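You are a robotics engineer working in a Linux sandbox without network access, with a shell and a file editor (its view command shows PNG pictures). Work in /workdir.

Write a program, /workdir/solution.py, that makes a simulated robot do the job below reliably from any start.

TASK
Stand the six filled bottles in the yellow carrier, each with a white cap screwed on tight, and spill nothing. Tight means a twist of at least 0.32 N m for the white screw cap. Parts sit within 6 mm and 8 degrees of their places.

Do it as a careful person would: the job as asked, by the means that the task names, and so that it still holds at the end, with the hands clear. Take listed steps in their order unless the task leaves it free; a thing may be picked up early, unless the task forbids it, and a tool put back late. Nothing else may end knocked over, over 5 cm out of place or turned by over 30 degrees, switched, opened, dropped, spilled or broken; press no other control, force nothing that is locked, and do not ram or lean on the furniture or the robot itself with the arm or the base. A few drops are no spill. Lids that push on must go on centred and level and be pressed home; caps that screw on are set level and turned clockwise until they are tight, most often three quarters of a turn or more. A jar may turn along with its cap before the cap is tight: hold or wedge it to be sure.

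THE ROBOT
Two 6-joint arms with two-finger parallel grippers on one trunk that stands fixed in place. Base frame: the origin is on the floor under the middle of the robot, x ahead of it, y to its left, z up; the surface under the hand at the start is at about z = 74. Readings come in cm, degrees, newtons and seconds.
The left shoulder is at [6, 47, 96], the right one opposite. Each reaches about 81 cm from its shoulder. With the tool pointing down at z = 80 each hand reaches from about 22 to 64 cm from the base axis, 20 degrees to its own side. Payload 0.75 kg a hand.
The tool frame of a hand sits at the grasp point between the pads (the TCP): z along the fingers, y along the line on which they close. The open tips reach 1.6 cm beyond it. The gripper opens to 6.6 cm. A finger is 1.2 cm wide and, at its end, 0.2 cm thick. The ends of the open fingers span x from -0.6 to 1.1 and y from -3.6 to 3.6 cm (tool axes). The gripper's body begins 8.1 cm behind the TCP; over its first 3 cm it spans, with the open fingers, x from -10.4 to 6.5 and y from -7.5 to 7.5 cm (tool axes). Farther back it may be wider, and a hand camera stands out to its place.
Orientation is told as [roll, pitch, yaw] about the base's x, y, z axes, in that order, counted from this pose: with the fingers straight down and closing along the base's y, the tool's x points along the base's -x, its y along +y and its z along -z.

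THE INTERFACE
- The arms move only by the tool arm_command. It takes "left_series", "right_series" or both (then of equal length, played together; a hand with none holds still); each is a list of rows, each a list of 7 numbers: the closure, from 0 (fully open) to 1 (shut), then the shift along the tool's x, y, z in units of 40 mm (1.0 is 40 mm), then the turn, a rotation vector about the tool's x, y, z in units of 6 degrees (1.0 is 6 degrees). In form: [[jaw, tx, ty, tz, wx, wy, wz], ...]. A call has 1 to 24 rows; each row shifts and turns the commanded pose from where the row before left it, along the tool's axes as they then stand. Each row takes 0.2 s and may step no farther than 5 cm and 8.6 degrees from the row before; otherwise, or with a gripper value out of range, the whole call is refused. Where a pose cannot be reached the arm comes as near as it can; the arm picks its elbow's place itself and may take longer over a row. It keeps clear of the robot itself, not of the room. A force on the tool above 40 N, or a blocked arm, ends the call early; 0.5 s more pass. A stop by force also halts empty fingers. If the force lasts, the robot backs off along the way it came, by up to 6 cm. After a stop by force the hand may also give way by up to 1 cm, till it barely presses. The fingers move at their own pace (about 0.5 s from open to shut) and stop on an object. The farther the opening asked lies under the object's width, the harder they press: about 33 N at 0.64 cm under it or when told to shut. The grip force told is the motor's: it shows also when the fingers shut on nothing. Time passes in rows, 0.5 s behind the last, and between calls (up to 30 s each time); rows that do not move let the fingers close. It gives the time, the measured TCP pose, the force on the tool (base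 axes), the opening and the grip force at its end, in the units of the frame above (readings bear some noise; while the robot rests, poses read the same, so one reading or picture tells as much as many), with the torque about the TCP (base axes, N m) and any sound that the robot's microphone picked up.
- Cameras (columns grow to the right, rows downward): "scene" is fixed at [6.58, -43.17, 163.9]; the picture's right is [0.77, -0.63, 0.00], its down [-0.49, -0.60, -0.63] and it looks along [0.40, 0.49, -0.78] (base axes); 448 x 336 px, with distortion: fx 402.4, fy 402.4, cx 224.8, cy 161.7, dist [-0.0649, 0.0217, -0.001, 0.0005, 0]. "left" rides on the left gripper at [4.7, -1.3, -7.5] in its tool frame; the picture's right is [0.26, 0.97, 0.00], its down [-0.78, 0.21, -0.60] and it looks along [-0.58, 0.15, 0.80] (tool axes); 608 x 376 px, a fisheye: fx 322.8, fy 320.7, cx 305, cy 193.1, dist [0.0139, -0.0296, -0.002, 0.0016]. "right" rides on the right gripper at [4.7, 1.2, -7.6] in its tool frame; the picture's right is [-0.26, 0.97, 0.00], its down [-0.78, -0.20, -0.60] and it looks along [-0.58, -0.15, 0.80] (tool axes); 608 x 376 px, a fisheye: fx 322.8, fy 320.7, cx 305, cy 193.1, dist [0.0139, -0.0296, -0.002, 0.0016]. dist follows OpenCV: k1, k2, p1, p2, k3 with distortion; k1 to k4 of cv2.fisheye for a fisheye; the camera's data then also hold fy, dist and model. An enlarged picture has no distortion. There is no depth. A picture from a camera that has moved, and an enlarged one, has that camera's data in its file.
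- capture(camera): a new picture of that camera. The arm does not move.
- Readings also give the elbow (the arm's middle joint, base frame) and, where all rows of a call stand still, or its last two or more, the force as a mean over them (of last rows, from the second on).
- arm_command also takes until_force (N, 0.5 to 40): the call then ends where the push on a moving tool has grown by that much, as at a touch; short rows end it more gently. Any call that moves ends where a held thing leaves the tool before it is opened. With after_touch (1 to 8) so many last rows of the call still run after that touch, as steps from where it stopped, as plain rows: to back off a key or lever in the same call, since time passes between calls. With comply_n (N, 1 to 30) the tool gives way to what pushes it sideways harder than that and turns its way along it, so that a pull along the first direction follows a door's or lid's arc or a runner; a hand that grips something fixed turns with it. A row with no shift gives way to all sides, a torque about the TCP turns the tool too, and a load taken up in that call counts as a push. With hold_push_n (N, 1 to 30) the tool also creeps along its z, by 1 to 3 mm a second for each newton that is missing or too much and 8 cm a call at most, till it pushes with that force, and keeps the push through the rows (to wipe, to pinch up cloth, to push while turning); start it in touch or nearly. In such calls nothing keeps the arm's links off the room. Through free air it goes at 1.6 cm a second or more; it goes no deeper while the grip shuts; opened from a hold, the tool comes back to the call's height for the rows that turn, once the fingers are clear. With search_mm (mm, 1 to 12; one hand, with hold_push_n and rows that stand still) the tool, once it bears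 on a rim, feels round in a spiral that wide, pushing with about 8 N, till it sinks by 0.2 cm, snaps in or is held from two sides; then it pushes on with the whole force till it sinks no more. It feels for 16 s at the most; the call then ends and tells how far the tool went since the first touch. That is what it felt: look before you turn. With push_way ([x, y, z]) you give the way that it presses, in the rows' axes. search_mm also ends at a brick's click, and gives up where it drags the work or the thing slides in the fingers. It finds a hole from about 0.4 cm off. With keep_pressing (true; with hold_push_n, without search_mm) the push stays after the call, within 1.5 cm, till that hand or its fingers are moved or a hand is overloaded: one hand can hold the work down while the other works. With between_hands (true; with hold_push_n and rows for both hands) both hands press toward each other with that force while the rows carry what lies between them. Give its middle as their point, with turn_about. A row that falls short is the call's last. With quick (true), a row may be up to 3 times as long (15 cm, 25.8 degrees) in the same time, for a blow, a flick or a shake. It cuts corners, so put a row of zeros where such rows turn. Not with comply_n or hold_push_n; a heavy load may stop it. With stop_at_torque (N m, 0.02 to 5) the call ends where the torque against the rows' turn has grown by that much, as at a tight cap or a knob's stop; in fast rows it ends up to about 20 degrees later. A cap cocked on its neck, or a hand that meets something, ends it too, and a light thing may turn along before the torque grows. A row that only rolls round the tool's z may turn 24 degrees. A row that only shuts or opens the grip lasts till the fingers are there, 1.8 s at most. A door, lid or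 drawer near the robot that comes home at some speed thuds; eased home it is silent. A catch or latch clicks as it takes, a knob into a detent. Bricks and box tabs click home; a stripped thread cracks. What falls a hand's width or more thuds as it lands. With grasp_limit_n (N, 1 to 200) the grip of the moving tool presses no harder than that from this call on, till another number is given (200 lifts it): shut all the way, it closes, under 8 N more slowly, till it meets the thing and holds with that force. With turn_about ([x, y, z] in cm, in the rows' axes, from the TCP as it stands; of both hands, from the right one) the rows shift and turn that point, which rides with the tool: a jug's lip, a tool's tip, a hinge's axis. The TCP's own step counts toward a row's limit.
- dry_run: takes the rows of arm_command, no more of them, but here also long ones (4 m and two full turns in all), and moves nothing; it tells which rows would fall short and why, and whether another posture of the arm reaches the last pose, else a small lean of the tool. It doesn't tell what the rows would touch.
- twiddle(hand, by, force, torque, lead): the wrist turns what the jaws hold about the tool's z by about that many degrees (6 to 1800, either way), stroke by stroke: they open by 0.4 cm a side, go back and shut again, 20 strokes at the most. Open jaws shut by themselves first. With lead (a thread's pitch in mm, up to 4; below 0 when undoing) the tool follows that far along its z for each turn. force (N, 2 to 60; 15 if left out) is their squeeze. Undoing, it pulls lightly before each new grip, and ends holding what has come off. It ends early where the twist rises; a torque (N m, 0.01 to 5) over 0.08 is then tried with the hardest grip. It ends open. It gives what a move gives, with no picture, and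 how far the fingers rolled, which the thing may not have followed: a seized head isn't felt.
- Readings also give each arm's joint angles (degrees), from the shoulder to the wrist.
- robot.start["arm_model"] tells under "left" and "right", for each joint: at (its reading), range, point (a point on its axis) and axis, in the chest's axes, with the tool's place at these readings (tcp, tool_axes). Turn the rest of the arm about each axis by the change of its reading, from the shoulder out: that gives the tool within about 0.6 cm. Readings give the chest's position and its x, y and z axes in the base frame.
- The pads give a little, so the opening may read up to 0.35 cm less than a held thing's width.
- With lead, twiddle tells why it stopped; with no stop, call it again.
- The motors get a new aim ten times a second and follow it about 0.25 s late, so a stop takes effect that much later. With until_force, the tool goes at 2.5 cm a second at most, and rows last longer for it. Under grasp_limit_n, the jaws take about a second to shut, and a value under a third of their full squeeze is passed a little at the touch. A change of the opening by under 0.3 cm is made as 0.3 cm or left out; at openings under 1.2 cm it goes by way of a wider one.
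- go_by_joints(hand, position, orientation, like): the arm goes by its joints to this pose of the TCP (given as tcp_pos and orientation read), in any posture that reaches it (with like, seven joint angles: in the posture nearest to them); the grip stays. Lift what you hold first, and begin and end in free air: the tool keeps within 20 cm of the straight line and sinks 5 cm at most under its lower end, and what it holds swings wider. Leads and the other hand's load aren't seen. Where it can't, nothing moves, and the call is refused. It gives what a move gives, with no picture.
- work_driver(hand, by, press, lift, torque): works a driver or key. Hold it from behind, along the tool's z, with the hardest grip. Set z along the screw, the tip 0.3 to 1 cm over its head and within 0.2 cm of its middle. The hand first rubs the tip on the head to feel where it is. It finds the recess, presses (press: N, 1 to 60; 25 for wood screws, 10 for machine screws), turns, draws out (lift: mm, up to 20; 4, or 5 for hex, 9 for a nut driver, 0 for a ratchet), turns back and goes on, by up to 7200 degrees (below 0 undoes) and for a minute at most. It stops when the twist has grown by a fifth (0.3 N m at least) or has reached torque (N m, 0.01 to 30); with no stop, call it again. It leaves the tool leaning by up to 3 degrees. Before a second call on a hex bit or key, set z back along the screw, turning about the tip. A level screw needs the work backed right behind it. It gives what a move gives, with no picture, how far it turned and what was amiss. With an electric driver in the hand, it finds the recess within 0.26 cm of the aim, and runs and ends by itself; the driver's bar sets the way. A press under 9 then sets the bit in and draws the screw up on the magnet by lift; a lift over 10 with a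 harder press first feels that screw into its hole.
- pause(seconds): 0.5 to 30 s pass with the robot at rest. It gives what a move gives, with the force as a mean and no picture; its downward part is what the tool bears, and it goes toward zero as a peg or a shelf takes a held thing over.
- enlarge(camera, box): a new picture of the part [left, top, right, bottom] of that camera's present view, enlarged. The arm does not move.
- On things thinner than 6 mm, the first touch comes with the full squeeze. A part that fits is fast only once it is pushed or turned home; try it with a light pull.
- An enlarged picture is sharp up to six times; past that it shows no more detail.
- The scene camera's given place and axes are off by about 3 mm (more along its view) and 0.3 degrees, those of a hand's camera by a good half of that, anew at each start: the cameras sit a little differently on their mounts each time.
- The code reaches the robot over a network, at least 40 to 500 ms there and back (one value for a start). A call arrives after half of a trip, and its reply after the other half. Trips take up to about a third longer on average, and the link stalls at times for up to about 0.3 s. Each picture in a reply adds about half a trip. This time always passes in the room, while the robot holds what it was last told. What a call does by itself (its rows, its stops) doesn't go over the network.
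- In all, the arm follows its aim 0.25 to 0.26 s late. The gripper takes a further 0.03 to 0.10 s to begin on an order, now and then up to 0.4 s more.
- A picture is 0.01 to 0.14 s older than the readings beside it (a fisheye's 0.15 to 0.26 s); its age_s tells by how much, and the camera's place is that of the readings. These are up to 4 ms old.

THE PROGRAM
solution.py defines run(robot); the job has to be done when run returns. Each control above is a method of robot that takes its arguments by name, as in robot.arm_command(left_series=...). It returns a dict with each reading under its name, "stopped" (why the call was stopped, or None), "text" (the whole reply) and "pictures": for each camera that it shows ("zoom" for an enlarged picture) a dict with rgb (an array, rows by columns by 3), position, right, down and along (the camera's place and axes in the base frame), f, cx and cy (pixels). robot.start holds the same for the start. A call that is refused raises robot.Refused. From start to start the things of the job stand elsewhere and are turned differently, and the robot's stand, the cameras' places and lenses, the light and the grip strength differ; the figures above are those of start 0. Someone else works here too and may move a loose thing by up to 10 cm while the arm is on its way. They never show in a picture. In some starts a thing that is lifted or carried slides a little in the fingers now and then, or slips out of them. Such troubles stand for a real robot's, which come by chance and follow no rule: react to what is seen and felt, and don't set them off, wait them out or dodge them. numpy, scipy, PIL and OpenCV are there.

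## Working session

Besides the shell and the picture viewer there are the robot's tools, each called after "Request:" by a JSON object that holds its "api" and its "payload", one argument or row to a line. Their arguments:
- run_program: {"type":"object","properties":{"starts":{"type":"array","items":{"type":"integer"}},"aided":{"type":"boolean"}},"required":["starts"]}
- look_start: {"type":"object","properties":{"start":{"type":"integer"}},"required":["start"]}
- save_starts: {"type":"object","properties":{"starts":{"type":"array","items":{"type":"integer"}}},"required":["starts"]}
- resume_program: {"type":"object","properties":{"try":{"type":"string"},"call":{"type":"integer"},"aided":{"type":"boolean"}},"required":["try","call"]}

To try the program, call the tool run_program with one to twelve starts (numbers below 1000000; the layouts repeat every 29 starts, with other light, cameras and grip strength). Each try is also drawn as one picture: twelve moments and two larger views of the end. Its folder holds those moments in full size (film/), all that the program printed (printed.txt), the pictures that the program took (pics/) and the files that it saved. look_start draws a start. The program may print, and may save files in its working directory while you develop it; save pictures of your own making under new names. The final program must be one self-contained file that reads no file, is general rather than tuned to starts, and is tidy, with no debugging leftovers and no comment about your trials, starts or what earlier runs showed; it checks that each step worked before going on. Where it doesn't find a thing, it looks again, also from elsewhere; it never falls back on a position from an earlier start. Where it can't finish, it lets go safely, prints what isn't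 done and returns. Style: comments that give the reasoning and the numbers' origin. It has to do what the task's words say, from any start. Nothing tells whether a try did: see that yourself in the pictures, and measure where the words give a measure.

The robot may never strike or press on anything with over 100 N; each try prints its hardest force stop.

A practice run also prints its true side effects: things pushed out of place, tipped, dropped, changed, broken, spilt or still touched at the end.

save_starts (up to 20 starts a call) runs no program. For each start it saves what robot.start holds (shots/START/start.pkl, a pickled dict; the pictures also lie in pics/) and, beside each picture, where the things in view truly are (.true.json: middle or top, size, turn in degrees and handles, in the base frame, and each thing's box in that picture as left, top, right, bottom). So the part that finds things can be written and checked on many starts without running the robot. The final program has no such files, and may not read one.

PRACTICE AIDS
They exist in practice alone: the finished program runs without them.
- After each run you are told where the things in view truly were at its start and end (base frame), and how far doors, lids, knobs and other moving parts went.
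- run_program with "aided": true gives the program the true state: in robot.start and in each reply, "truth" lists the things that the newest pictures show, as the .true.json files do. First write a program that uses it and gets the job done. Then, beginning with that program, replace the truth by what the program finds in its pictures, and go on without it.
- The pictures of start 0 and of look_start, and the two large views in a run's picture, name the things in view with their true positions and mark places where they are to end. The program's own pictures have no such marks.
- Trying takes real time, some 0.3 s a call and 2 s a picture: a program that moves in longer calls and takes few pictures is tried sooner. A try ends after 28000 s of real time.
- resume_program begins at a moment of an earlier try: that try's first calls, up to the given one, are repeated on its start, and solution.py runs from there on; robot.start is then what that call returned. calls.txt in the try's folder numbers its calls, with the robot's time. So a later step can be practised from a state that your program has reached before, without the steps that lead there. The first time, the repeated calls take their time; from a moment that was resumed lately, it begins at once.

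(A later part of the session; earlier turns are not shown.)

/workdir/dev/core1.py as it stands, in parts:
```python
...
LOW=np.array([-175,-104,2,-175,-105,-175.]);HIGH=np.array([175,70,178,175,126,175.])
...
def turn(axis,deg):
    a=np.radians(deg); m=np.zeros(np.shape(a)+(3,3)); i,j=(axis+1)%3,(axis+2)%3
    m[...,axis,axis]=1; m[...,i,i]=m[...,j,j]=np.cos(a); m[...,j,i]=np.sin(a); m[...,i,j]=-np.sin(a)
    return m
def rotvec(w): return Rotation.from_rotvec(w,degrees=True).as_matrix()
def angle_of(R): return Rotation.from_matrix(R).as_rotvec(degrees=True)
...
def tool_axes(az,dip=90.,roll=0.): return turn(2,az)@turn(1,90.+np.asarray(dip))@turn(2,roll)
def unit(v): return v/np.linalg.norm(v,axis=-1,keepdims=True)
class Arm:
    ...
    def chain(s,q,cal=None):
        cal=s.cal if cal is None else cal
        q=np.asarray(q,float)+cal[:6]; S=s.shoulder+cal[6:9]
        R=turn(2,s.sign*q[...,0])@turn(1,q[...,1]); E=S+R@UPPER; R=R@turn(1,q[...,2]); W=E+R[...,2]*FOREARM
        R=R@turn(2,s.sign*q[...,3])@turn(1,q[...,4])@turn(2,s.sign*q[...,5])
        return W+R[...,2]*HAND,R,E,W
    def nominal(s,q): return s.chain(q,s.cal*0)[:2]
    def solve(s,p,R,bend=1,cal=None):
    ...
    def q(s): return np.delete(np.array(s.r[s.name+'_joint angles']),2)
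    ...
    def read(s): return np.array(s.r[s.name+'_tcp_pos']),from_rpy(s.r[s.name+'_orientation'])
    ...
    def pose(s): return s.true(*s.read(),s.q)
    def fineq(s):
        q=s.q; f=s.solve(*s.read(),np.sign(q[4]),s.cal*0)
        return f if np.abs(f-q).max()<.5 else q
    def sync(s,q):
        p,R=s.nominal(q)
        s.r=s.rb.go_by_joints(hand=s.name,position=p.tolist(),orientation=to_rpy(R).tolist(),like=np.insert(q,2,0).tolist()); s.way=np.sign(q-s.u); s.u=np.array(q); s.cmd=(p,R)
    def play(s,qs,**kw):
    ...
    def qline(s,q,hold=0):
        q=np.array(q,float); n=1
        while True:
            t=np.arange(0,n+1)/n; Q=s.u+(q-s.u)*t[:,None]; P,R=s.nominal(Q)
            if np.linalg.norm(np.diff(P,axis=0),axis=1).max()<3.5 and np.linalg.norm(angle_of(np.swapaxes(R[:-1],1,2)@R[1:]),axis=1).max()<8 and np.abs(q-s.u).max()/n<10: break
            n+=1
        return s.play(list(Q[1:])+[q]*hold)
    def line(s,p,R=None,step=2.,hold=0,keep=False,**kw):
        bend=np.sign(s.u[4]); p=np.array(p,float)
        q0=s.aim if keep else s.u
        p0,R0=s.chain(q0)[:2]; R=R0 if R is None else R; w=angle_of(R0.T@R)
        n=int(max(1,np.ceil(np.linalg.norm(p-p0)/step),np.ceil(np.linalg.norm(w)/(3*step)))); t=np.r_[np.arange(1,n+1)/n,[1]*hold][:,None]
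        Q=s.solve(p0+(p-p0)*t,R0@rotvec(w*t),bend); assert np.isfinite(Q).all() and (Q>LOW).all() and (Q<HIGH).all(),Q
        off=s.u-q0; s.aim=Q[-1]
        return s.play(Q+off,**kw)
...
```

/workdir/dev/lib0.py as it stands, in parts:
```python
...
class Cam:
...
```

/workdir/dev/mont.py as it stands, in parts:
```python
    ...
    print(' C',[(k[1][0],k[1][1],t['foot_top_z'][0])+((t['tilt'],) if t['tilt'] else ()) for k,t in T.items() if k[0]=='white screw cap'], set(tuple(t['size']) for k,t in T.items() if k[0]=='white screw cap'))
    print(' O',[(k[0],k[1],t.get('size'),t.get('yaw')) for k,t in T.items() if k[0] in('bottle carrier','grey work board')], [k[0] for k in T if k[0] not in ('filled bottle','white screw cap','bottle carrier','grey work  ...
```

```bash
cd /workdir; cat runs/010_start19/printed.txt | cut -c1-230 | head -24; python3 - <<'EOF'
import pickle,cv2,numpy as np
L=pickle.load(open('runs/010_start19/log.pkl','rb'))
print([(l[0],l[3]['rgb'].shape) for l in L])
im=[l[3]['rgb'][:,:,::-1] for l in L if l[3]['rgb'].shape[0]==376]
while len(im)%3: im.append(im[0]*0)
cv2.imwrite('dev/a.png',np.vstack([np.hstack(im[i:i+3]) for i in range(0,len(im),3)]))
cv2.imwrite('dev/b.png',np.hstack([l[3]['rgb'][::-1,::-1,::-1] for l in L if l[3]['rgb'].shape[0]!=376]))
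EOF
```

```text
neck 23.2 left t 202.2 p [43.38 25.12 98.63] z [ 0.79 -0.14 -0.6 ] y [0.18 0.98 0.  ] q [ 45.   -5.  127.7 -78.2  24.9  89. ] F [3.1, -1.4, -0.1] T [-0.04, -0.05, -0.02] gap 2.48 14.8
neck 22.5 left t 208.7 p [43.28 25.09 97.99] z [ 0.79 -0.15 -0.59] y [0.18 0.98 0.  ] q [ 45.1  -4.4 128.6 -81.8  24.2  92.8] F [-0.7, -0.5, 6.6] T [-0.05, -0.02, -0.01] gap 2.5 13.0
neck 21.8 left t 218.1 p [43.65 25.   97.91] z [ 0.79 -0.14 -0.59] y [0.18 0.98 0.01] q [ 44.8  -3.7 128.3 -83.4  24.1  94. ] F [-0.6, -1.5, 3.0] T [0.06, -0.06, 0.08] gap 2.5 14.4
neck 21.2 left t 226.0 p [43.26 25.05 96.76] z [ 0.79 -0.14 -0.6 ] y [0.17 0.98 0.01] q [ 45.3  -2.8 129.4 -85.7  24.4  97.5] F [-1.1, -1.5, 10.3] T [0.02, 0.03, -0.02] gap 4.54 10.0
neck left t 235.1 p [43.36 24.93 98.05] z [ 0.79 -0.15 -0.6 ] y [0.18 0.98 0.  ] q [ 45.1  -4.2 128.2 -80.7  24.2  91.7] F [-0.7, -0.5, 0.1] T [-0.01, -0.09, 0.04] gap 2.48 15.1
   truth {'name': 'filled bottle', 'centre': [43.6, 24.9, 86.7], 'yaw': -164.0, 'tilt': 0, 'foot_top_z': [75.0, 98.4]}
lift left t 237.8 p [ 43.22  25.32 100.25] z [ 0.77 -0.13 -0.62] y [0.17 0.98 0.01] q [ 44.9  -6.9 125.3 -67.8  27.3  77.7] F [0.3, 0.1, -7.2] T [-0.02, 0.0, -0.05] gap 2.48 15.1
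   truth {'name': 'filled bottle', 'centre': [43.3, 25.4, 88.9], 'yaw': -164.0, 'tilt': 1, 'foot_top_z': [77.1, 100.7]}
lift left t 241.7 p [ 43.3  25.2 101.2] z [ 0.79 -0.14 -0.6 ] y [0.17 0.98 0.  ] q [ 45.   -7.7 124.9 -68.2  27.3  77.9] F [-0.4, -1.0, -6.5] T [0.02, 0.0, 0.06] gap 2.48 14.8
   truth {'name': 'filled bottle', 'centre': [43.5, 25.2, 89.8], 'yaw': -164.0, 'tilt': 0, 'foot_top_z': [78.1, 101.5]}
over left t 245.0 p [ 33.69  25.75 102.02] z [ 0.78 -0.23 -0.59] y [ 0.27  0.96 -0.01] q [ 57.9 -23.7 138.6 -68.8  33.4  82.3] F [1.5, -3.0, -5.0] T [0.0, 0.03, -0.07] gap 2.48 14.4
   truth {'name': 'filled bottle', 'centre': [34.1, 25.5, 90.6], 'yaw': -169.0, 'tilt': 1, 'foot_top_z': [78.8, 102.4]}
STOP stopped in row 14 (left hand): the force on the tool changed by as much as was asked; the commanded pose now lies on the row's line, as far along as the tool got
down left t 249.0 p [33.66 25.51 98.15] z [ 0.79 -0.24 -0.57] y [ 0.28  0.96 -0.02] q [ 58.4 -19.  143.9 -84.9  29.8 101.5] F [1.1, -0.5, 3.3] T [-0.05, -0.12, 0.0] gap 2.48 14.3
  TEXT ['clock: 249.0', "stopped in row 14 (left hand): the force on the tool changed by as much as was asked; the commanded pose now lies on the row's line, as far along as the tool got"] stopped stopped in row 14 (left hand): th
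   truth {'name': 'filled bottle', 'centre': [34.2, 25.1, 86.8], 'yaw': -170.0, 'tilt': 2, 'foot_top_z': [74.9, 98.6]}
open left t 250.5 p [33.63 25.54 98.07] z [ 0.78 -0.24 -0.58] y [ 0.28  0.96 -0.02] q [ 58.3 -19.  143.9 -84.2  29.7 100.7] F [-0.5, 0.2, 0.0] T [0.05, -0.06, 0.01] gap 4.96 0.1
   truth {'name': 'filled bottle', 'centre': [34.4, 24.8, 86.7], 'yaw': -170.0, 'tilt': 1, 'foot_top_z': [75.0, 98.5]}
   truth {'name': 'white screw cap', 'centre': [30.0, 12.1, 98.0], 'yaw': -60.0, 'tilt': 0, 'foot_top_z': [97.3, 98.7]}
cap left t 266.8 p [29.7  12.39 98.37] z [ 0.63 -0.44 -0.64] y [0.57 0.82 0.  ] q [ 70.1  -6.3 127.8 -69.2  25.9  80.6] F [1.3, -2.2, 0.1] T [-0.06, -0.05, -0.05] gap 2.98 30.0
   truth {'name': 'filled bottle', 'centre': [30.1, 12.2, 86.7], 'yaw': 176.0, 'tilt': 0, 'foot_top_z': [75.0, 98.4]}
lift left t 272.4 p [ 29.59  12.66 108.29] z [ 0.61 -0.42 -0.67] y [0.57 0.82 0.01] q [ 70.  -13.2 113.6 -43.6  41.3  50.1] F [0.1, -0.4, -6.7] T [-0.04, -0.01, -0.07] gap 2.98 29.9
   truth {'name': 'filled bottle', 'centre': [29.8, 12.6, 96.6], 'yaw': 176.0, 'tilt': 1, 'foot_top_z': [84.9, 108.4]}
over left t 279.4 p [ 52.68   8.81 108.79] z [ 0.7  -0.26 -0.66] y [0.35 0.94 0.01] q [ 48.5  21.1  69.2 -33.5  45.6  35.1] F [-2.4, 3.6, -7.9] T [-0.01, -0.03, -0.01] gap 2.98 29.7
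[('side', (376, 608, 3)), ('sidez', (608, 608, 3)), ('far', (376, 608, 3)), ('farz', (608, 608, 3)), ('pre', (376, 608, 3)), ('neck23.2', (376, 608, 3)), ('neck22.5', (376, 608, 3)), ('neck21.8', (376, 608, 3)), ('neck21.2', (376, 608, 3)), ('lifted', (376, 608, 3)), ('precap', (376, 608, 3)), ('cap', (376, 608, 3)), ('over', (376, 608, 3)), ('watch', (376, 608, 3)), ('watch2', (376, 608, 3))]
```

View /workdir/dev/a.png

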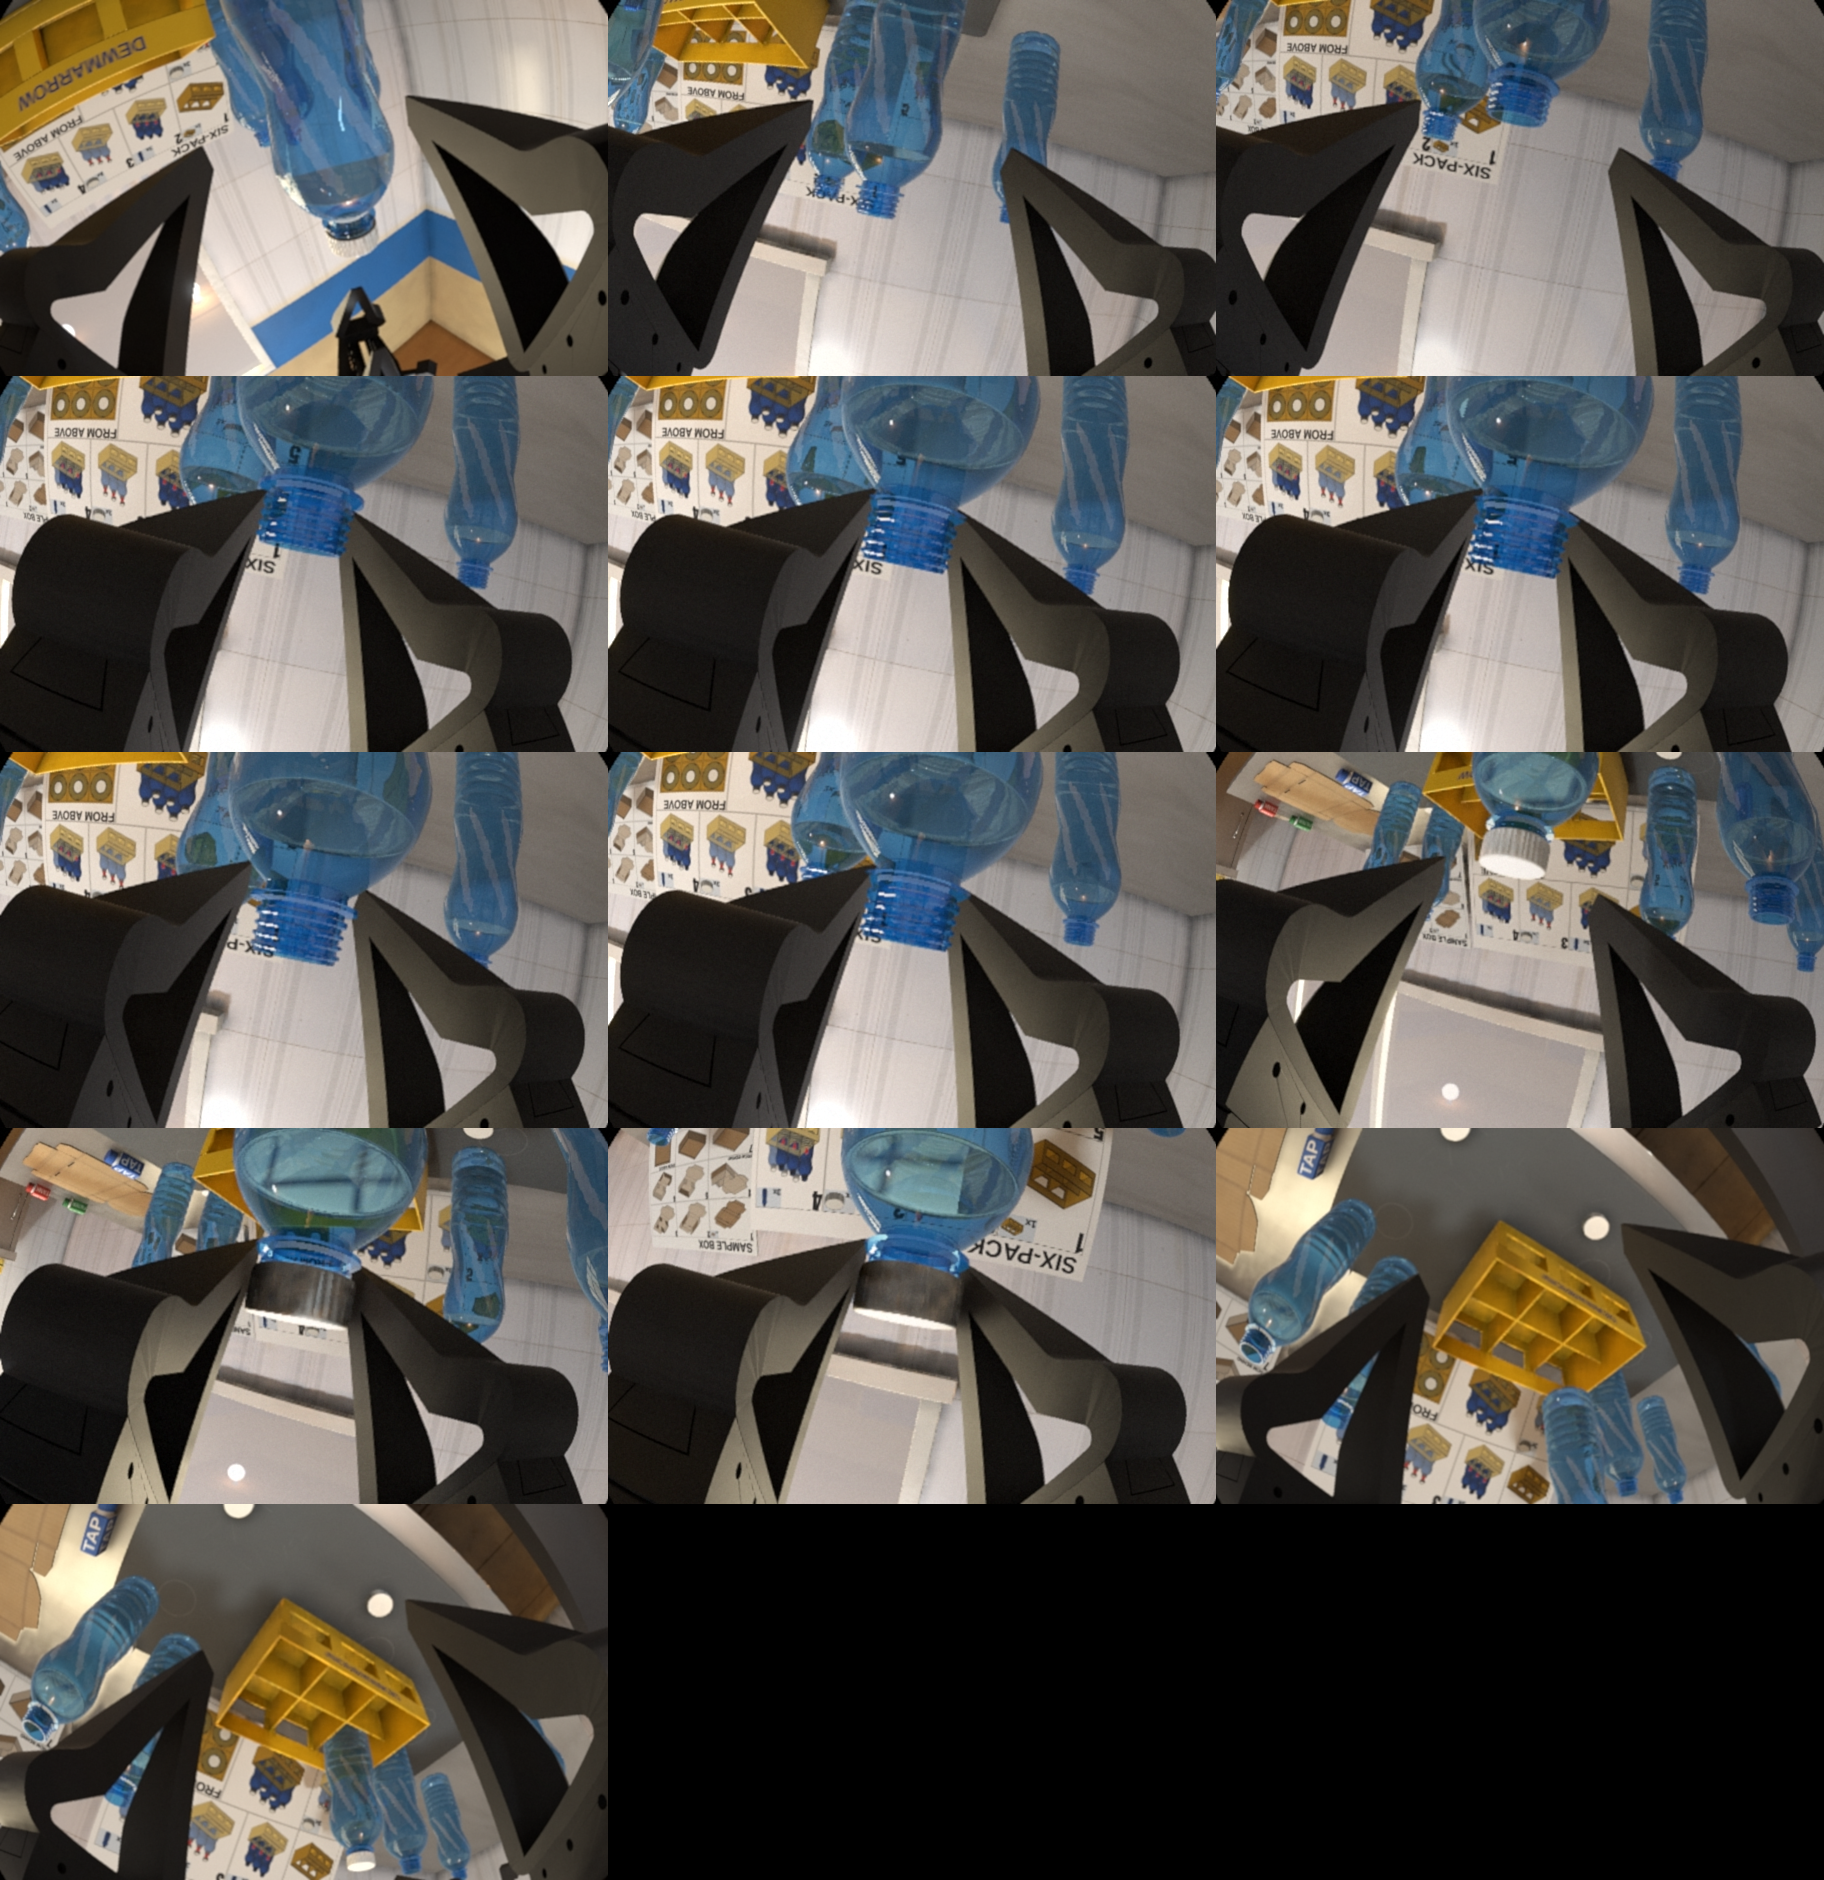

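View /workdir/dev/b.png

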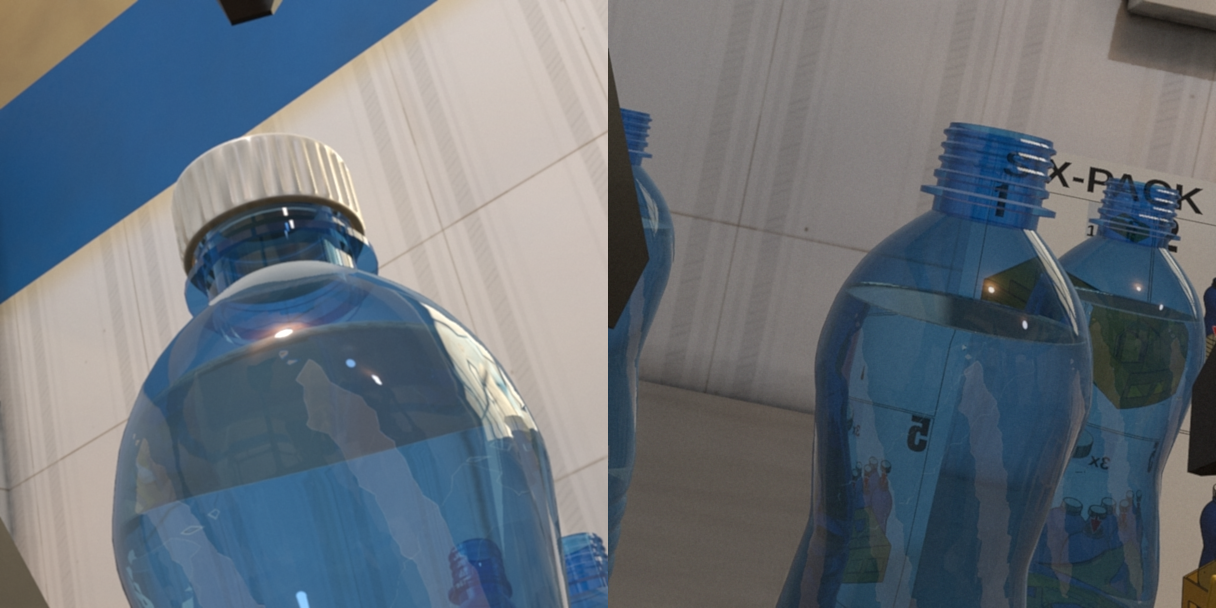

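```bash
cd /workdir && cat > dev/d1.py <<'EOF'
import sys; sys.path.insert(0,'dev')
from lib0 import Cam
from core1 import *
class RB: pass
RB.start=pickle.load(open('shots/19/start.pkl','rb'))
rng=np.random.default_rng(0)
A=Arm(RB,'right',np.zeros(15)); c=Cam(RB.start['pictures']['right']); p,R=A.read(); cp=R.T@(c.p-p); cR=R.T@c.R
def look(P,T,roll):
    z=unit(T-P); x=unit(np.cross(z,Z)); x=-x; y=np.cross(z,x)
    Rc=np.stack([x,y,z],-1)@turn(2,roll)@turn(0,-11.)
    Rt=Rc@cR.T
    return P-Rt@cp,Rt
def campose(q,x):
    p,R=A.chain(q,x)[:2]; return p+R@(cp+x[9:12]),R@rotvec(x[12:15])@cR
def J(q,T):
    p0,R0=campose(q,np.zeros(15)); o=[]
    for i in range(15):
        x=np.zeros(15); x[i]=.01; p,R=campose(q,x); w=angle_of(R@R0.T); o.append(np.r_[p-p0+np.cross(np.radians(w),T-p0),w]/.01)
    return np.array(o).T
def Jtool(q,off):
    p0,R0=A.chain(q,np.zeros(15))[:2]; o=[]
    for i in range(15):
        x=np.zeros(15); x[i]=.01; p,R=A.chain(q,x)[:2]; w=angle_of(R@R0.T); o.append(np.r_[p-p0+np.cross(np.radians(w),off),w[:2]*.2]/.01)
    return np.array(o).T
tasks=[(A.solve([33,10,88.8],tool_axes(40,10)),[0,0,0]),(A.solve([33,-10,77],tool_axes(0)),[0,0,0]),(A.solve([33,-5,99],tool_axes(0)),[0,0,0]),(A.solve([53,-5,109],tool_axes(20,40)),[0,0,-23]),(A.solve([50,-25,98],tool_axes(10,45)),[0,0,0])]
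G=np.vstack([Jtool(q,np.array(o)) for q,o in tasks])
sig=np.r_[[4]*6,[1]*3,[.2]*3,[.2]*3]
Ts=[np.array(t) for t in ([49.6,1,80.],[54.6,1,80],[44.6,1,80],[49.6,-14,80])]
C=[]
while len(C)<1500:
    P=np.round(rng.uniform([18,-40,106],[55,15,135])); roll=round(rng.uniform(-150,150),-1); ok=True; js=[]
    for T in Ts:
        p,R=look(P,T,roll); q=A.solve(p,R)
        if not np.isfinite(q).all() or (q<LOW+12).any() or (q>HIGH-12).any() or q[4]<25 or q[2]<35 or q[2]>140: ok=False;break
        pts=p+np.array([[0,3.6,1.6],[0,-3.6,1.6],[3.2,7.5,-8],[3.2,-7.5,-8],[-3.2,7.5,-8],[-3.2,-7.5,-8],[6.7,0,-7.3],[-11.2,0,-10],[-11.2,0,-14]])@R.T
        d=T-P
        if pts[:,2].min()<105.5 or pts[:,0].max()>60 or np.linalg.norm(d)>55 or np.degrees(np.arctan2(-d[2],np.hypot(*d[:2])))<35: ok=False;break
        dist=np.linalg.norm(d)/40
        js.append(J(q,T)/np.array([.06*dist]*3+[.25*dist,.25*dist,.15])[:,None])
    if ok: C.append((P,roll,q,js))
def cost(sel):
    return np.mean([np.trace(G@np.linalg.inv(np.diag(sig**-2.)+sum(C[i][3][k].T@C[i][3][k] for i in sel))@G.T) for k in range(len(Ts))])
for n in (6,8):
    sel=[]
    for it in range(3*n):
        if len(sel)==n: sel.pop(0)
        sel.append(min(range(len(C)),key=lambda i:cost(sel+[i])))
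    S=np.linalg.inv(np.diag(sig**-2.)+sum(C[i][3][0].T@C[i][3][0] for i in sel))
    print(n,np.sqrt(np.diag(G@S@G.T)).reshape(-1,5),np.sqrt(np.diag(S)))
    for i in sel: print(C[i][0],C[i][1],C[i][2])
EOF
time python3 dev/d1.py
```

```text
6 [[0.08 0.07 0.07 0.05 0.04]
 [0.06 0.07 0.07 0.02 0.01]
 [0.06 0.07 0.07 0.02 0.01]
 [0.05 0.09 0.08 0.04 0.02]
 [0.1  0.06 0.07 0.04 0.02]] [0.15 0.19 0.13 0.04 0.06 0.26 0.14 0.13 0.13 0.07 0.07 0.09 0.1  0.08 0.2 ]
[ 24.   6. 116.] 50.0 [ 75.67  31.54  42.02 -29.92  95.93 135.59]
[ 54. -39. 116.] -110.0 [ -2.03   8.95  87.16  49.    70.55 129.52]
[ 27. -29. 116.] -110.0 [ 66.58 -23.7  122.53 -50.84  64.83 -67.44]
[ 40. -20. 116.] 30.0 [ 32.    28.24  47.09  13.26 109.37  17.1 ]
[ 26. -24. 118.] 140.0 [ 46.79 -34.89 129.96  -6.94  29.32 147.81]
[ 21.   4. 118.] 150.0 [  87.91   39.72   42.78  -66.    107.81 -126.4 ]
8 [[0.07 0.07 0.06 0.04 0.03]
 [0.05 0.06 0.06 0.02 0.01]
 [0.05 0.06 0.06 0.02 0.01]
 [0.05 0.08 0.07 0.04 0.02]
 [0.08 0.05 0.07 0.04 0.02]] [0.13 0.16 0.12 0.04 0.06 0.25 0.12 0.12 0.12 0.06 0.07 0.08 0.1  0.07 0.2 ]
[ 22.  -5. 114.] -0.0 [ 67.23  19.07  61.65 -14.87  97.8   68.23]
[ 54. -22. 116.] -50.0 [  32.02   22.85   57.5    -3.89   80.38 -149.18]
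[ 21.   4. 118.] 150.0 [  87.91   39.72   42.78  -66.    107.81 -126.4 ]
[ 43. -17. 118.] 110.0 [28.4  10.39 76.03 23.72 73.31 93.97]
[ 26. -24. 118.] 140.0 [ 46.79 -34.89 129.96  -6.94  29.32 147.81]
[ 21.   4. 118.] 150.0 [  87.91   39.72   42.78  -66.    107.81 -126.4 ]
[ 30. -31. 116.] -100.0 [ 56.15 -24.62 121.06 -41.91  58.01 -76.5 ]
[ 54. -39. 116.] -110.0 [ -2.03   8.95  87.16  49.    70.55 129.52]
real	0m27.127s
user	0m27.148s
sys	0m0.100s
```

```bash
cd /workdir && cat > dev/x7.py <<'EOF'
LOG=[]; FR=[]
VIEWS=[(21,4,118,150),(30,-31,116,-100),(40,-20,116,30),(22,-5,114,0),(24,6,116,50),(26,-24,118,140),(54,-39,116,-110)]
def mount(robot,A):
    c=robot.start['pictures'][A.name]; U,_,V=np.linalg.svd(np.array([c['right'],c['down'],c['along']],float).T); p,R=A.read()
    return R.T@(np.array(c['position'])-p),R.T@(U@V)
def look(A,P,T,roll):
    z=unit(np.array(T,float)-P); x=-unit(np.cross(z,Z)); Rt=np.stack([x,np.cross(z,x),z],-1)@turn(2,roll)@turn(0,-11.)@A.m[1].T
    return A.solve(P-Rt@A.m[0],Rt)
def shot(robot,A,tag):
    r=robot.capture(camera=A.name)
    LOG.append((tag,A.name,{k:v for k,v in A.r.items() if k not in('pictures','truth')},list(r['pictures'].values())[0],r.get('truth')))
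    FR.append((A.name,tag,A.u.copy(),A.fineq(),A.way.copy()))
def run(robot):
    L,R=Arm(robot,'left',np.zeros(15)),Arm(robot,'right',np.zeros(15))
    T=robot.start['truth']; T=T if isinstance(T,list) else T['things']
    car=np.array([t for t in T if t['name']=='bottle carrier'][0]['centre'])
    home=[15,-25,85,0,100,15]
    for A in (L,R): A.m=mount(robot,A); A.line(A.pose()[0]*[1,1,0]+[0,0,max(110,A.pose()[0][2])]); A.sync(A.u); A.qline(home)
    for A in (R,L):
        s=A.sign
        for x,y,z,roll in VIEWS:
            q=look(A,np.array([x,y*s,z],float),car,roll*s)
            if not np.isfinite(q).all() or (q<LOW+3).any() or (q>HIGH-3).any() or q[4]<15: print('skip',x,y,z,q); continue
            A.qline(q,hold=2); shot(robot,A,'cal')
        t=[car[0]-4,np.clip(car[1]-23*s,-32,32),82]
        for P in ((22,-18,126),(30,-44,126),(36,-4,126)):
            q=look(A,np.array(P,float)*[1,s,1],t,0); print(P,q)
            if not np.isfinite(q).all() or (q<LOW+3).any() or (q>HIGH-3).any() or q[4]<15: print('skip',P,q); continue
            A.qline(q,hold=2); shot(robot,A,'survey')
        for q0 in ([50,15,70,-20,85,0],[45,-12,105,-60,45,60]):
            A.qline(q0,hold=2)
            for d in [.3]*5+[-.3]*11+[.15]*12:
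                A.play([A.u+d]); FR.append((A.name,'id',A.u.copy(),A.fineq(),A.way.copy()))
        A.qline(home)
    pickle.dump((LOG,FR,{k:v for k,v in robot.start.items()}),open('log.pkl','wb'))
EOF
cat dev/core1.py dev/x7.py > solution.py; python3 - <<'EOF'
import sys; sys.path.insert(0,'/workdir')
from solution import *
class RB: pass
RB.start=pickle.load(open('/workdir/shots/19/start.pkl','rb'))
pts=np.array([[0,3.6,1.6],[0,-3.6,1.6],[3.2,7.5,-8],[3.2,-7.5,-8],[-3.2,7.5,-8],[-3.2,-7.5,-8],[6.7,0,-7.3],[-11.2,0,-10],[-11.2,0,-14]])
for h in ('left','right'):
  A=Arm(RB,h,np.zeros(15)); A.m=mount(RB,A); s=A.sign
  for car in ([49.6,1,79.6],[54.6,-14,79.6],[44.6,-9,79.6]):
    car=np.array(car); home=[15,-25,85,0,100,15]
    t=[car[0]-4,np.clip(car[1]-23*s,-32,32),82]
    Q=[home]+[look(A,np.array([x,y*s,z],float),car,roll*s) for x,y,z,roll in VIEWS]+[look(A,np.array(P,float)*[1,s,1],t,0) for P in ((22,-18,126),(30,-44,126),(36,-4,126))]+[[50,15,70,-20,85,0],[45,-12,105,-60,45,60],home]
    Q=np.array(Q); lo=[]
    for a,b in zip(Q[:-1],Q[1:]):
        p,R=A.nominal(a+(b-a)*np.linspace(0,1,30)[:,None]); lo.append((p[:,None]+np.einsum('nij,kj->nki',R,pts))[...,2].min())
    print(h,car,np.array(lo).round(1)); 
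  print(Q.round(),A.nominal(np.array(home))[0])
EOF
```

```text
left [49.6  1.  79.6] [107.2 106.5 106.4 105.9 106.  106.2 106.9 106.9 117.1   nan   nan 104.9 114. ]
left [ 54.6 -14.   79.6] [106.7 106.7 107.4 106.7 106.6 106.6 105.5 106.8 117.5   nan   nan 104.9 114. ]
left [44.6 -9.  79.6] [107.4 107.  107.  105.8 105.7 105.7 106.  106.9 116.6   nan   nan 104.9 114. ]
[[  15.  -25.   85.    0.  100.   15.]
 [  84.   16.   78.  -53.   61. -140.]
 [  44.  -36.  132.   -8.   26. -124.]
 [  35.   26.   48.   21.  103.  -30.]
 [  68.   23.   55.   -7.   92.   20.]
 [  66.   33.   39.    0.   85.   88.]
 [  26.  -25.  127.   69.   51.   49.]
 [  -4.   11.   90.   67.   75.  126.]
 [  55.    8.   56.    2.  118.   29.]
 [  12.  -15.   80.    9.  109.  -70.]
 [  48.   nan   nan   nan   nan   nan]
 [  50.   15.   70.  -20.   85.    0.]
 [  45.  -12.  105.  -60.   45.   60.]
 [  15.  -25.   85.    0.  100.   15.]] [ 30.66  40.39 121.94]
right [49.6  1.  79.6] [107.3 106.7 106.6 106.  106.  106.2 106.7 107.  117.1   nan   nan 104.9 114. ]
right [ 54.6 -14.   79.6] [106.5 106.2 105.7 105.8 106.6 107.1 105.8 106.  117.    nan   nan 104.9 114. ]
right [44.6 -9.  79.6] [107.5 106.  105.6 105.5 105.5 106.1 106.4 106.4 116.3   nan   nan 104.9 114. ]
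[[  15.  -25.   85.    0.  100.   15.]
 [  88.   37.   44.  -60.  104. -126.]
 [  52.  -30.  125.  -31.   47.  -97.]
 [  36.   35.   35.   10.  120.  -14.]
 [  65.   20.   60.   -8.   97.   59.]
 [  74.   30.   45.  -23.   92.  136.]
 [  36.  -32.  128.   31.   37.  100.]
 [  -4.   12.   84.   55.   79.  124.]
 [  54.   -1.   66.   -2.  115.   75.]
 [  15.   -9.   77.   -4.  117.  -50.]
 [  52.   nan   nan   nan   nan   nan]
 [  50.   15.   70.  -20.   85.    0.]
 [  45.  -12.  105.  -60.   45.   60.]
 [  15.  -25.   85.    0.  100.   15.]] [ 30.66 -40.39 121.94]
```

```bash
cd /workdir && sed -i 's/(36,-4,126)/(32,-12,121)/' dev/x7.py && cat dev/core1.py dev/x7.py > solution.py; python3 dev/mont.py | grep -E "^ [BCO]|==" | sed -E 's/\{[^}]*\}//; s/, 75.0\)/)/g; s/ L \[.*//; s/\[62.0, 31.0, 1.0\], //; s/\[22.2, 14.9, 9.2\], //; s/\] \[.*//' | paste - - - - | sed -E "s/\('grey work board[^)]*\)[^)]*\),?//; s/, /,/g; s/'bottle carrier',//" | cut -c1-260
```

```text
== 0	 B [(54.6,18.5),(54.1,38.6,74.0),(45.3,17.9),(50.4,-15.6),(56.2,-25.5),(37.8,-16.2)] 	 C [(29.5,1.1),(37.4,13.5),(36.5,5.4),(31.3,5.8),(38.1,-23.6),(32.5,-4.3)] 	 O [ ((49.6,1.0,79.6),-90.0)
== 1	 B [(61.9,15.5),(57.6,33.5,74.0),(49.6,16.0),(59.6,-21.5),(56.6,-31.0),(46.2,-25.0)] 	 C [(34.4,12.4),(43.8,7.3),(34.7,3.3),(36.3,18.4),(36.5,-3.7),(43.1,-13.5)] 	 O [ ((54.6,-4.0,79.6),-90.0)
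== 2	 B [(54.6,8.5),(59.2,21.3),(43.0,15.0),(57.2,-26.6),(51.6,-36.0),(36.1,-35.9)] 	 C [(32.3,10.3),(38.8,0.9),(29.9,-27.7),(30.7,1.9),(47.2,-27.7),(38.8,-9.0)] 	 O [((49.6,-9.0,79.6),-90.0),
== 3	 B [(51.5,18.7),(54.9,29.1),(32.6,1.2),(54.6,-16.5),(51.6,-26.0),(44.6,-19.0)] 	 C [(30.9,17.7),(30.0,26.8),(30.4,-23.4),(32.4,10.6),(29.3,-17.8),(34.1,-11.9)] 	 O [ ((49.6,1.0,79.6),-90.0)
== 4	 B [(59.6,3.5),(59.3,12.5),(45.3,4.9),(52.8,-32.1),(56.6,-41.0),(43.5,-40.5)] 	 C [(42.7,-4.8),(35.8,-3.5),(36.2,12.7),(41.1,-26.8),(34.5,-34.3),(43.0,-33.1)] 	 O [((54.6,-14.0,79.6),-90.0),
== 5	 B [(56.3,6.7),(54.1,26.9,74.0),(46.7,3.2),(54.6,-31.5),(34.3,-39.4),(45.6,-35.1)] 	 C [(36.1,8.6),(33.8,-9.5),(44.8,11.7),(29.9,-29.6),(56.1,-40.3),(35.3,-20.9)] 	 O [((49.6,-14.0,79.6),-90.0),
== 6	 B [(63.0,14.9,74.0),(51.6,13.0),(35.5,12.4),(50.5,-31.1),(48.1,-40.6),(34.8,-38.2)] 	 C [(42.3,0.6),(30.4,-17.8),(31.2,-3.4),(29.8,-10.9),(37.6,-24.2),(38.7,-11.2)] 	 O [((49.6,-14.0,79.6),-90.0),
== 7	 B [(49.6,13.5),(53.3,26.6),(42.9,22.2),(45.7,-21.0),(46.6,-31.0),(36.3,-24.4)] 	 C [(28.6,15.5),(36.0,22.9),(28.1,-18.9),(53.9,-20.0),(33.7,-12.5),(26.7,-24.9)] 	 O [((44.6,-4.0,79.6),-90.0),
== 8	 B [(54.6,18.5),(56.4,38.7,74.0),(43.1,17.5),(54.6,-16.5),(54.8,-24.8),(43.7,-21.5)] 	 C [(37.9,26.5),(35.2,18.1),(44.8,26.5),(38.8,-3.7),(30.2,-3.3),(33.4,-19.2)] 	 O [ ((49.6,1.0,79.6),-90.0)
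== 9	 B [(53.6,8.7),(55.7,26.0,74.0),(42.2,12.9),(47.1,-40.5),(35.0,-39.8),(46.2,-31.0)] 	 C [(31.8,10.8),(39.1,-7.4),(31.1,-7.8),(39.1,1.4),(29.4,-17.4),(30.4,-29.0)] 	 O [((49.6,-14.0,79.6),-90.0),
== 10	 B [(59.6,8.5),(58.4,20.4),(48.6,16.4),(60.7,-24.8),(59.4,-35.4),(46.8,-34.7)] 	 C [(35.2,15.7),(39.9,13.0),(53.8,-24.9),(36.3,-15.2),(40.7,1.3),(45.3,-26.5)] 	 O [ ((54.6,-9.0,79.6),-90.0)
== 11	 B [(54.6,18.5),(53.2,39.1,74.0),(44.6,21.0),(54.6,-16.5),(51.6,-26.0),(46.3,-15.4)] 	 C [(30.7,15.0),(35.6,3.6),(36.5,21.8),(32.2,-2.5),(38.7,-9.5),(34.2,-19.0)] 	 O [((49.6,1.0,79.6),-90.0),
== 12	 B [(54.6,18.5),(52.3,39.1,74.0),(34.1,11.4),(54.6,-16.5),(51.6,-26.0),(43.5,-15.8)] 	 C [(35.4,21.5),(34.1,27.0),(30.0,-9.0),(33.6,-2.8),(34.3,-21.0),(38.9,-7.2)] 	 O [ ((49.6,1.0,79.6),-90.0)
== 13	 B [(54.6,18.5),(54.1,38.6,74.0),(32.3,27.9),(54.6,-16.5),(51.6,-26.0),(44.6,-19.0)] 	 C [(37.1,18.7),(42.7,24.4),(38.7,-2.4),(35.7,-17.7),(33.2,12.8),(33.4,-22.3)] 	 O [((49.6,1.0,79.6),-90.0),
== 14	 B [(54.6,8.5),(53.0,21.1),(42.1,15.4),(54.6,-26.5),(56.4,-35.4),(36.5,-34.3)] 	 C [(32.3,17.1),(37.2,-15.3),(30.4,-13.4),(42.2,6.9),(45.6,-31.1),(30.7,-26.2)] 	 O [((49.6,-9.0,79.6),-90.0),
== 15	 B [(55.3,21.6),(54.3,31.0),(33.7,13.4),(54.6,-16.5),(51.6,-26.0),(44.6,-19.0)] 	 C [(35.1,24.8),(30.6,-8.1),(37.2,-13.3),(37.8,-1.9),(35.7,-25.2),(30.0,-23.1)] 	 O [ ((49.6,1.0,79.6),-90.0)
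== 16	 B [(54.2,11.5),(55.1,28.1,74.0),(40.7,15.2),(56.7,-27.0),(51.6,-36.0),(42.1,-35.1)] 	 C [(32.4,-20.5),(44.0,6.0),(43.5,-26.8),(30.0,-6.4),(32.5,-33.0),(30.9,-0.7)] 	 O [((49.6,-9.0,79.6),-90.0),
== 18	 B [(54.6,18.5),(52.8,35.8,74.0),(43.8,25.2),(55.6,-16.0),(55.0,-25.8),(45.2,-17.2)] 	 C [(38.8,10.2),(29.2,5.2),(30.0,27.3),(30.4,-21.0),(38.7,1.7),(33.6,-3.0)] 	 O [((49.6,1.0,79.6),-90.0),
== 19	 B [(54.6,18.5),(58.5,38.6,74.0),(43.8,25.1),(56.2,-17.7),(51.6,-26.0),(42.6,-18.6)] 	 C [(47.5,18.3),(37.1,14.6),(32.1,25.6),(36.0,-0.5),(35.1,-20.2)] 	 O [((49.6,1.0,79.6),-90.0),
== 20	 B [(59.0,16.5),(56.6,28.0),(46.3,23.2),(61.1,-16.9),(56.6,-26.0),(40.6,-15.7)] 	 C [(39.5,24.8),(42.9,15.2),(34.9,-5.1),(41.8,-3.8),(45.9,-26.0),(39.4,-24.8)] 	 O [ ((54.6,1.0,79.6),-90.0)
== 21	 B [(56.6,15.5),(51.4,26.1),(39.3,20.5),(54.6,-21.5),(51.6,-31.0),(44.6,-24.0)] 	 C [(32.9,-11.5),(30.7,22.2),(36.8,-18.6),(30.9,-1.1),(31.0,-26.6)] 	 O [((49.6,-4.0,79.6),-90.0),
== 22	 B [(54.6,18.5),(53.3,38.0,74.0),(43.7,27.3),(54.6,-16.5),(51.6,-26.0),(46.0,-17.0)] 	 C [(35.9,27.1),(33.2,9.2),(29.8,1.7),(36.6,-14.6),(31.8,-11.5),(38.7,-7.6)] 	 O [((49.6,1.0,79.6),-90.0),
== 23	 B [(52.4,8.9),(57.5,28.6,74.0),(34.7,16.0),(54.6,-26.5),(48.0,-35.8),(45.8,-25.6)] 	 C [(32.2,0.2),(38.2,-0.9),(44.3,9.1),(31.3,-6.5),(31.8,-32.2),(37.1,-12.5)] 	 O [ ((49.6,-9.0,79.6),-90.0)
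== 24	 B [(57.0,18.0),(59.2,27.8),(35.1,18.5),(54.6,-16.5),(55.5,-25.3),(40.3,-21.8)] 	 C [(36.8,27.3),(45.7,21.1),(35.9,1.9),(33.1,-21.7),(30.2,-9.6),(37.1,-11.6)] 	 O [((49.6,1.0,79.6),-90.0),
== 25	 B [(59.6,13.5),(58.8,25.7),(49.0,14.0),(59.6,-21.5),(56.6,-31.0),(49.6,-24.0)] 	 C [(41.3,-0.6),(35.3,-4.9),(35.0,6.5),(40.2,12.6),(36.2,-26.4),(43.9,-31.0)] 	 O [ ((54.6,-4.0,79.6),-90.0)
== 26	 B [(53.7,7.2),(52.5,21.7),(44.6,11.0),(54.6,-26.5),(59.1,-35.3),(43.1,-29.7)] 	 C [(34.5,14.3),(30.6,-25.2),(30.4,-13.8),(38.3,3.0),(34.9,-33.7),(31.8,-5.2)] 	 O [ ((49.6,-9.0,79.6),-90.0)
== 27	 B [(52.9,18.0),(53.6,28.4),(32.1,10.6),(51.7,-15.5),(51.6,-26.0),(41.3,-17.8)] 	 C [(37.1,18.5),(36.0,26.2),(44.7,21.8),(30.1,-5.2),(44.4,16.2),(32.6,-24.6)] 	 O [((49.6,1.0,79.6),-90.0),
== 28	 B [(54.6,18.5),(57.7,27.5),(36.2,-1.6),(54.6,-16.5),(51.6,-26.0),(43.3,-23.5)] 	 C [(30.9,5.7),(39.2,25.9),(32.3,23.3),(35.5,-8.6),(32.1,-24.8),(34.1,-13.8)] 	 O [((49.6,1.0,79.6),-90.0),
```

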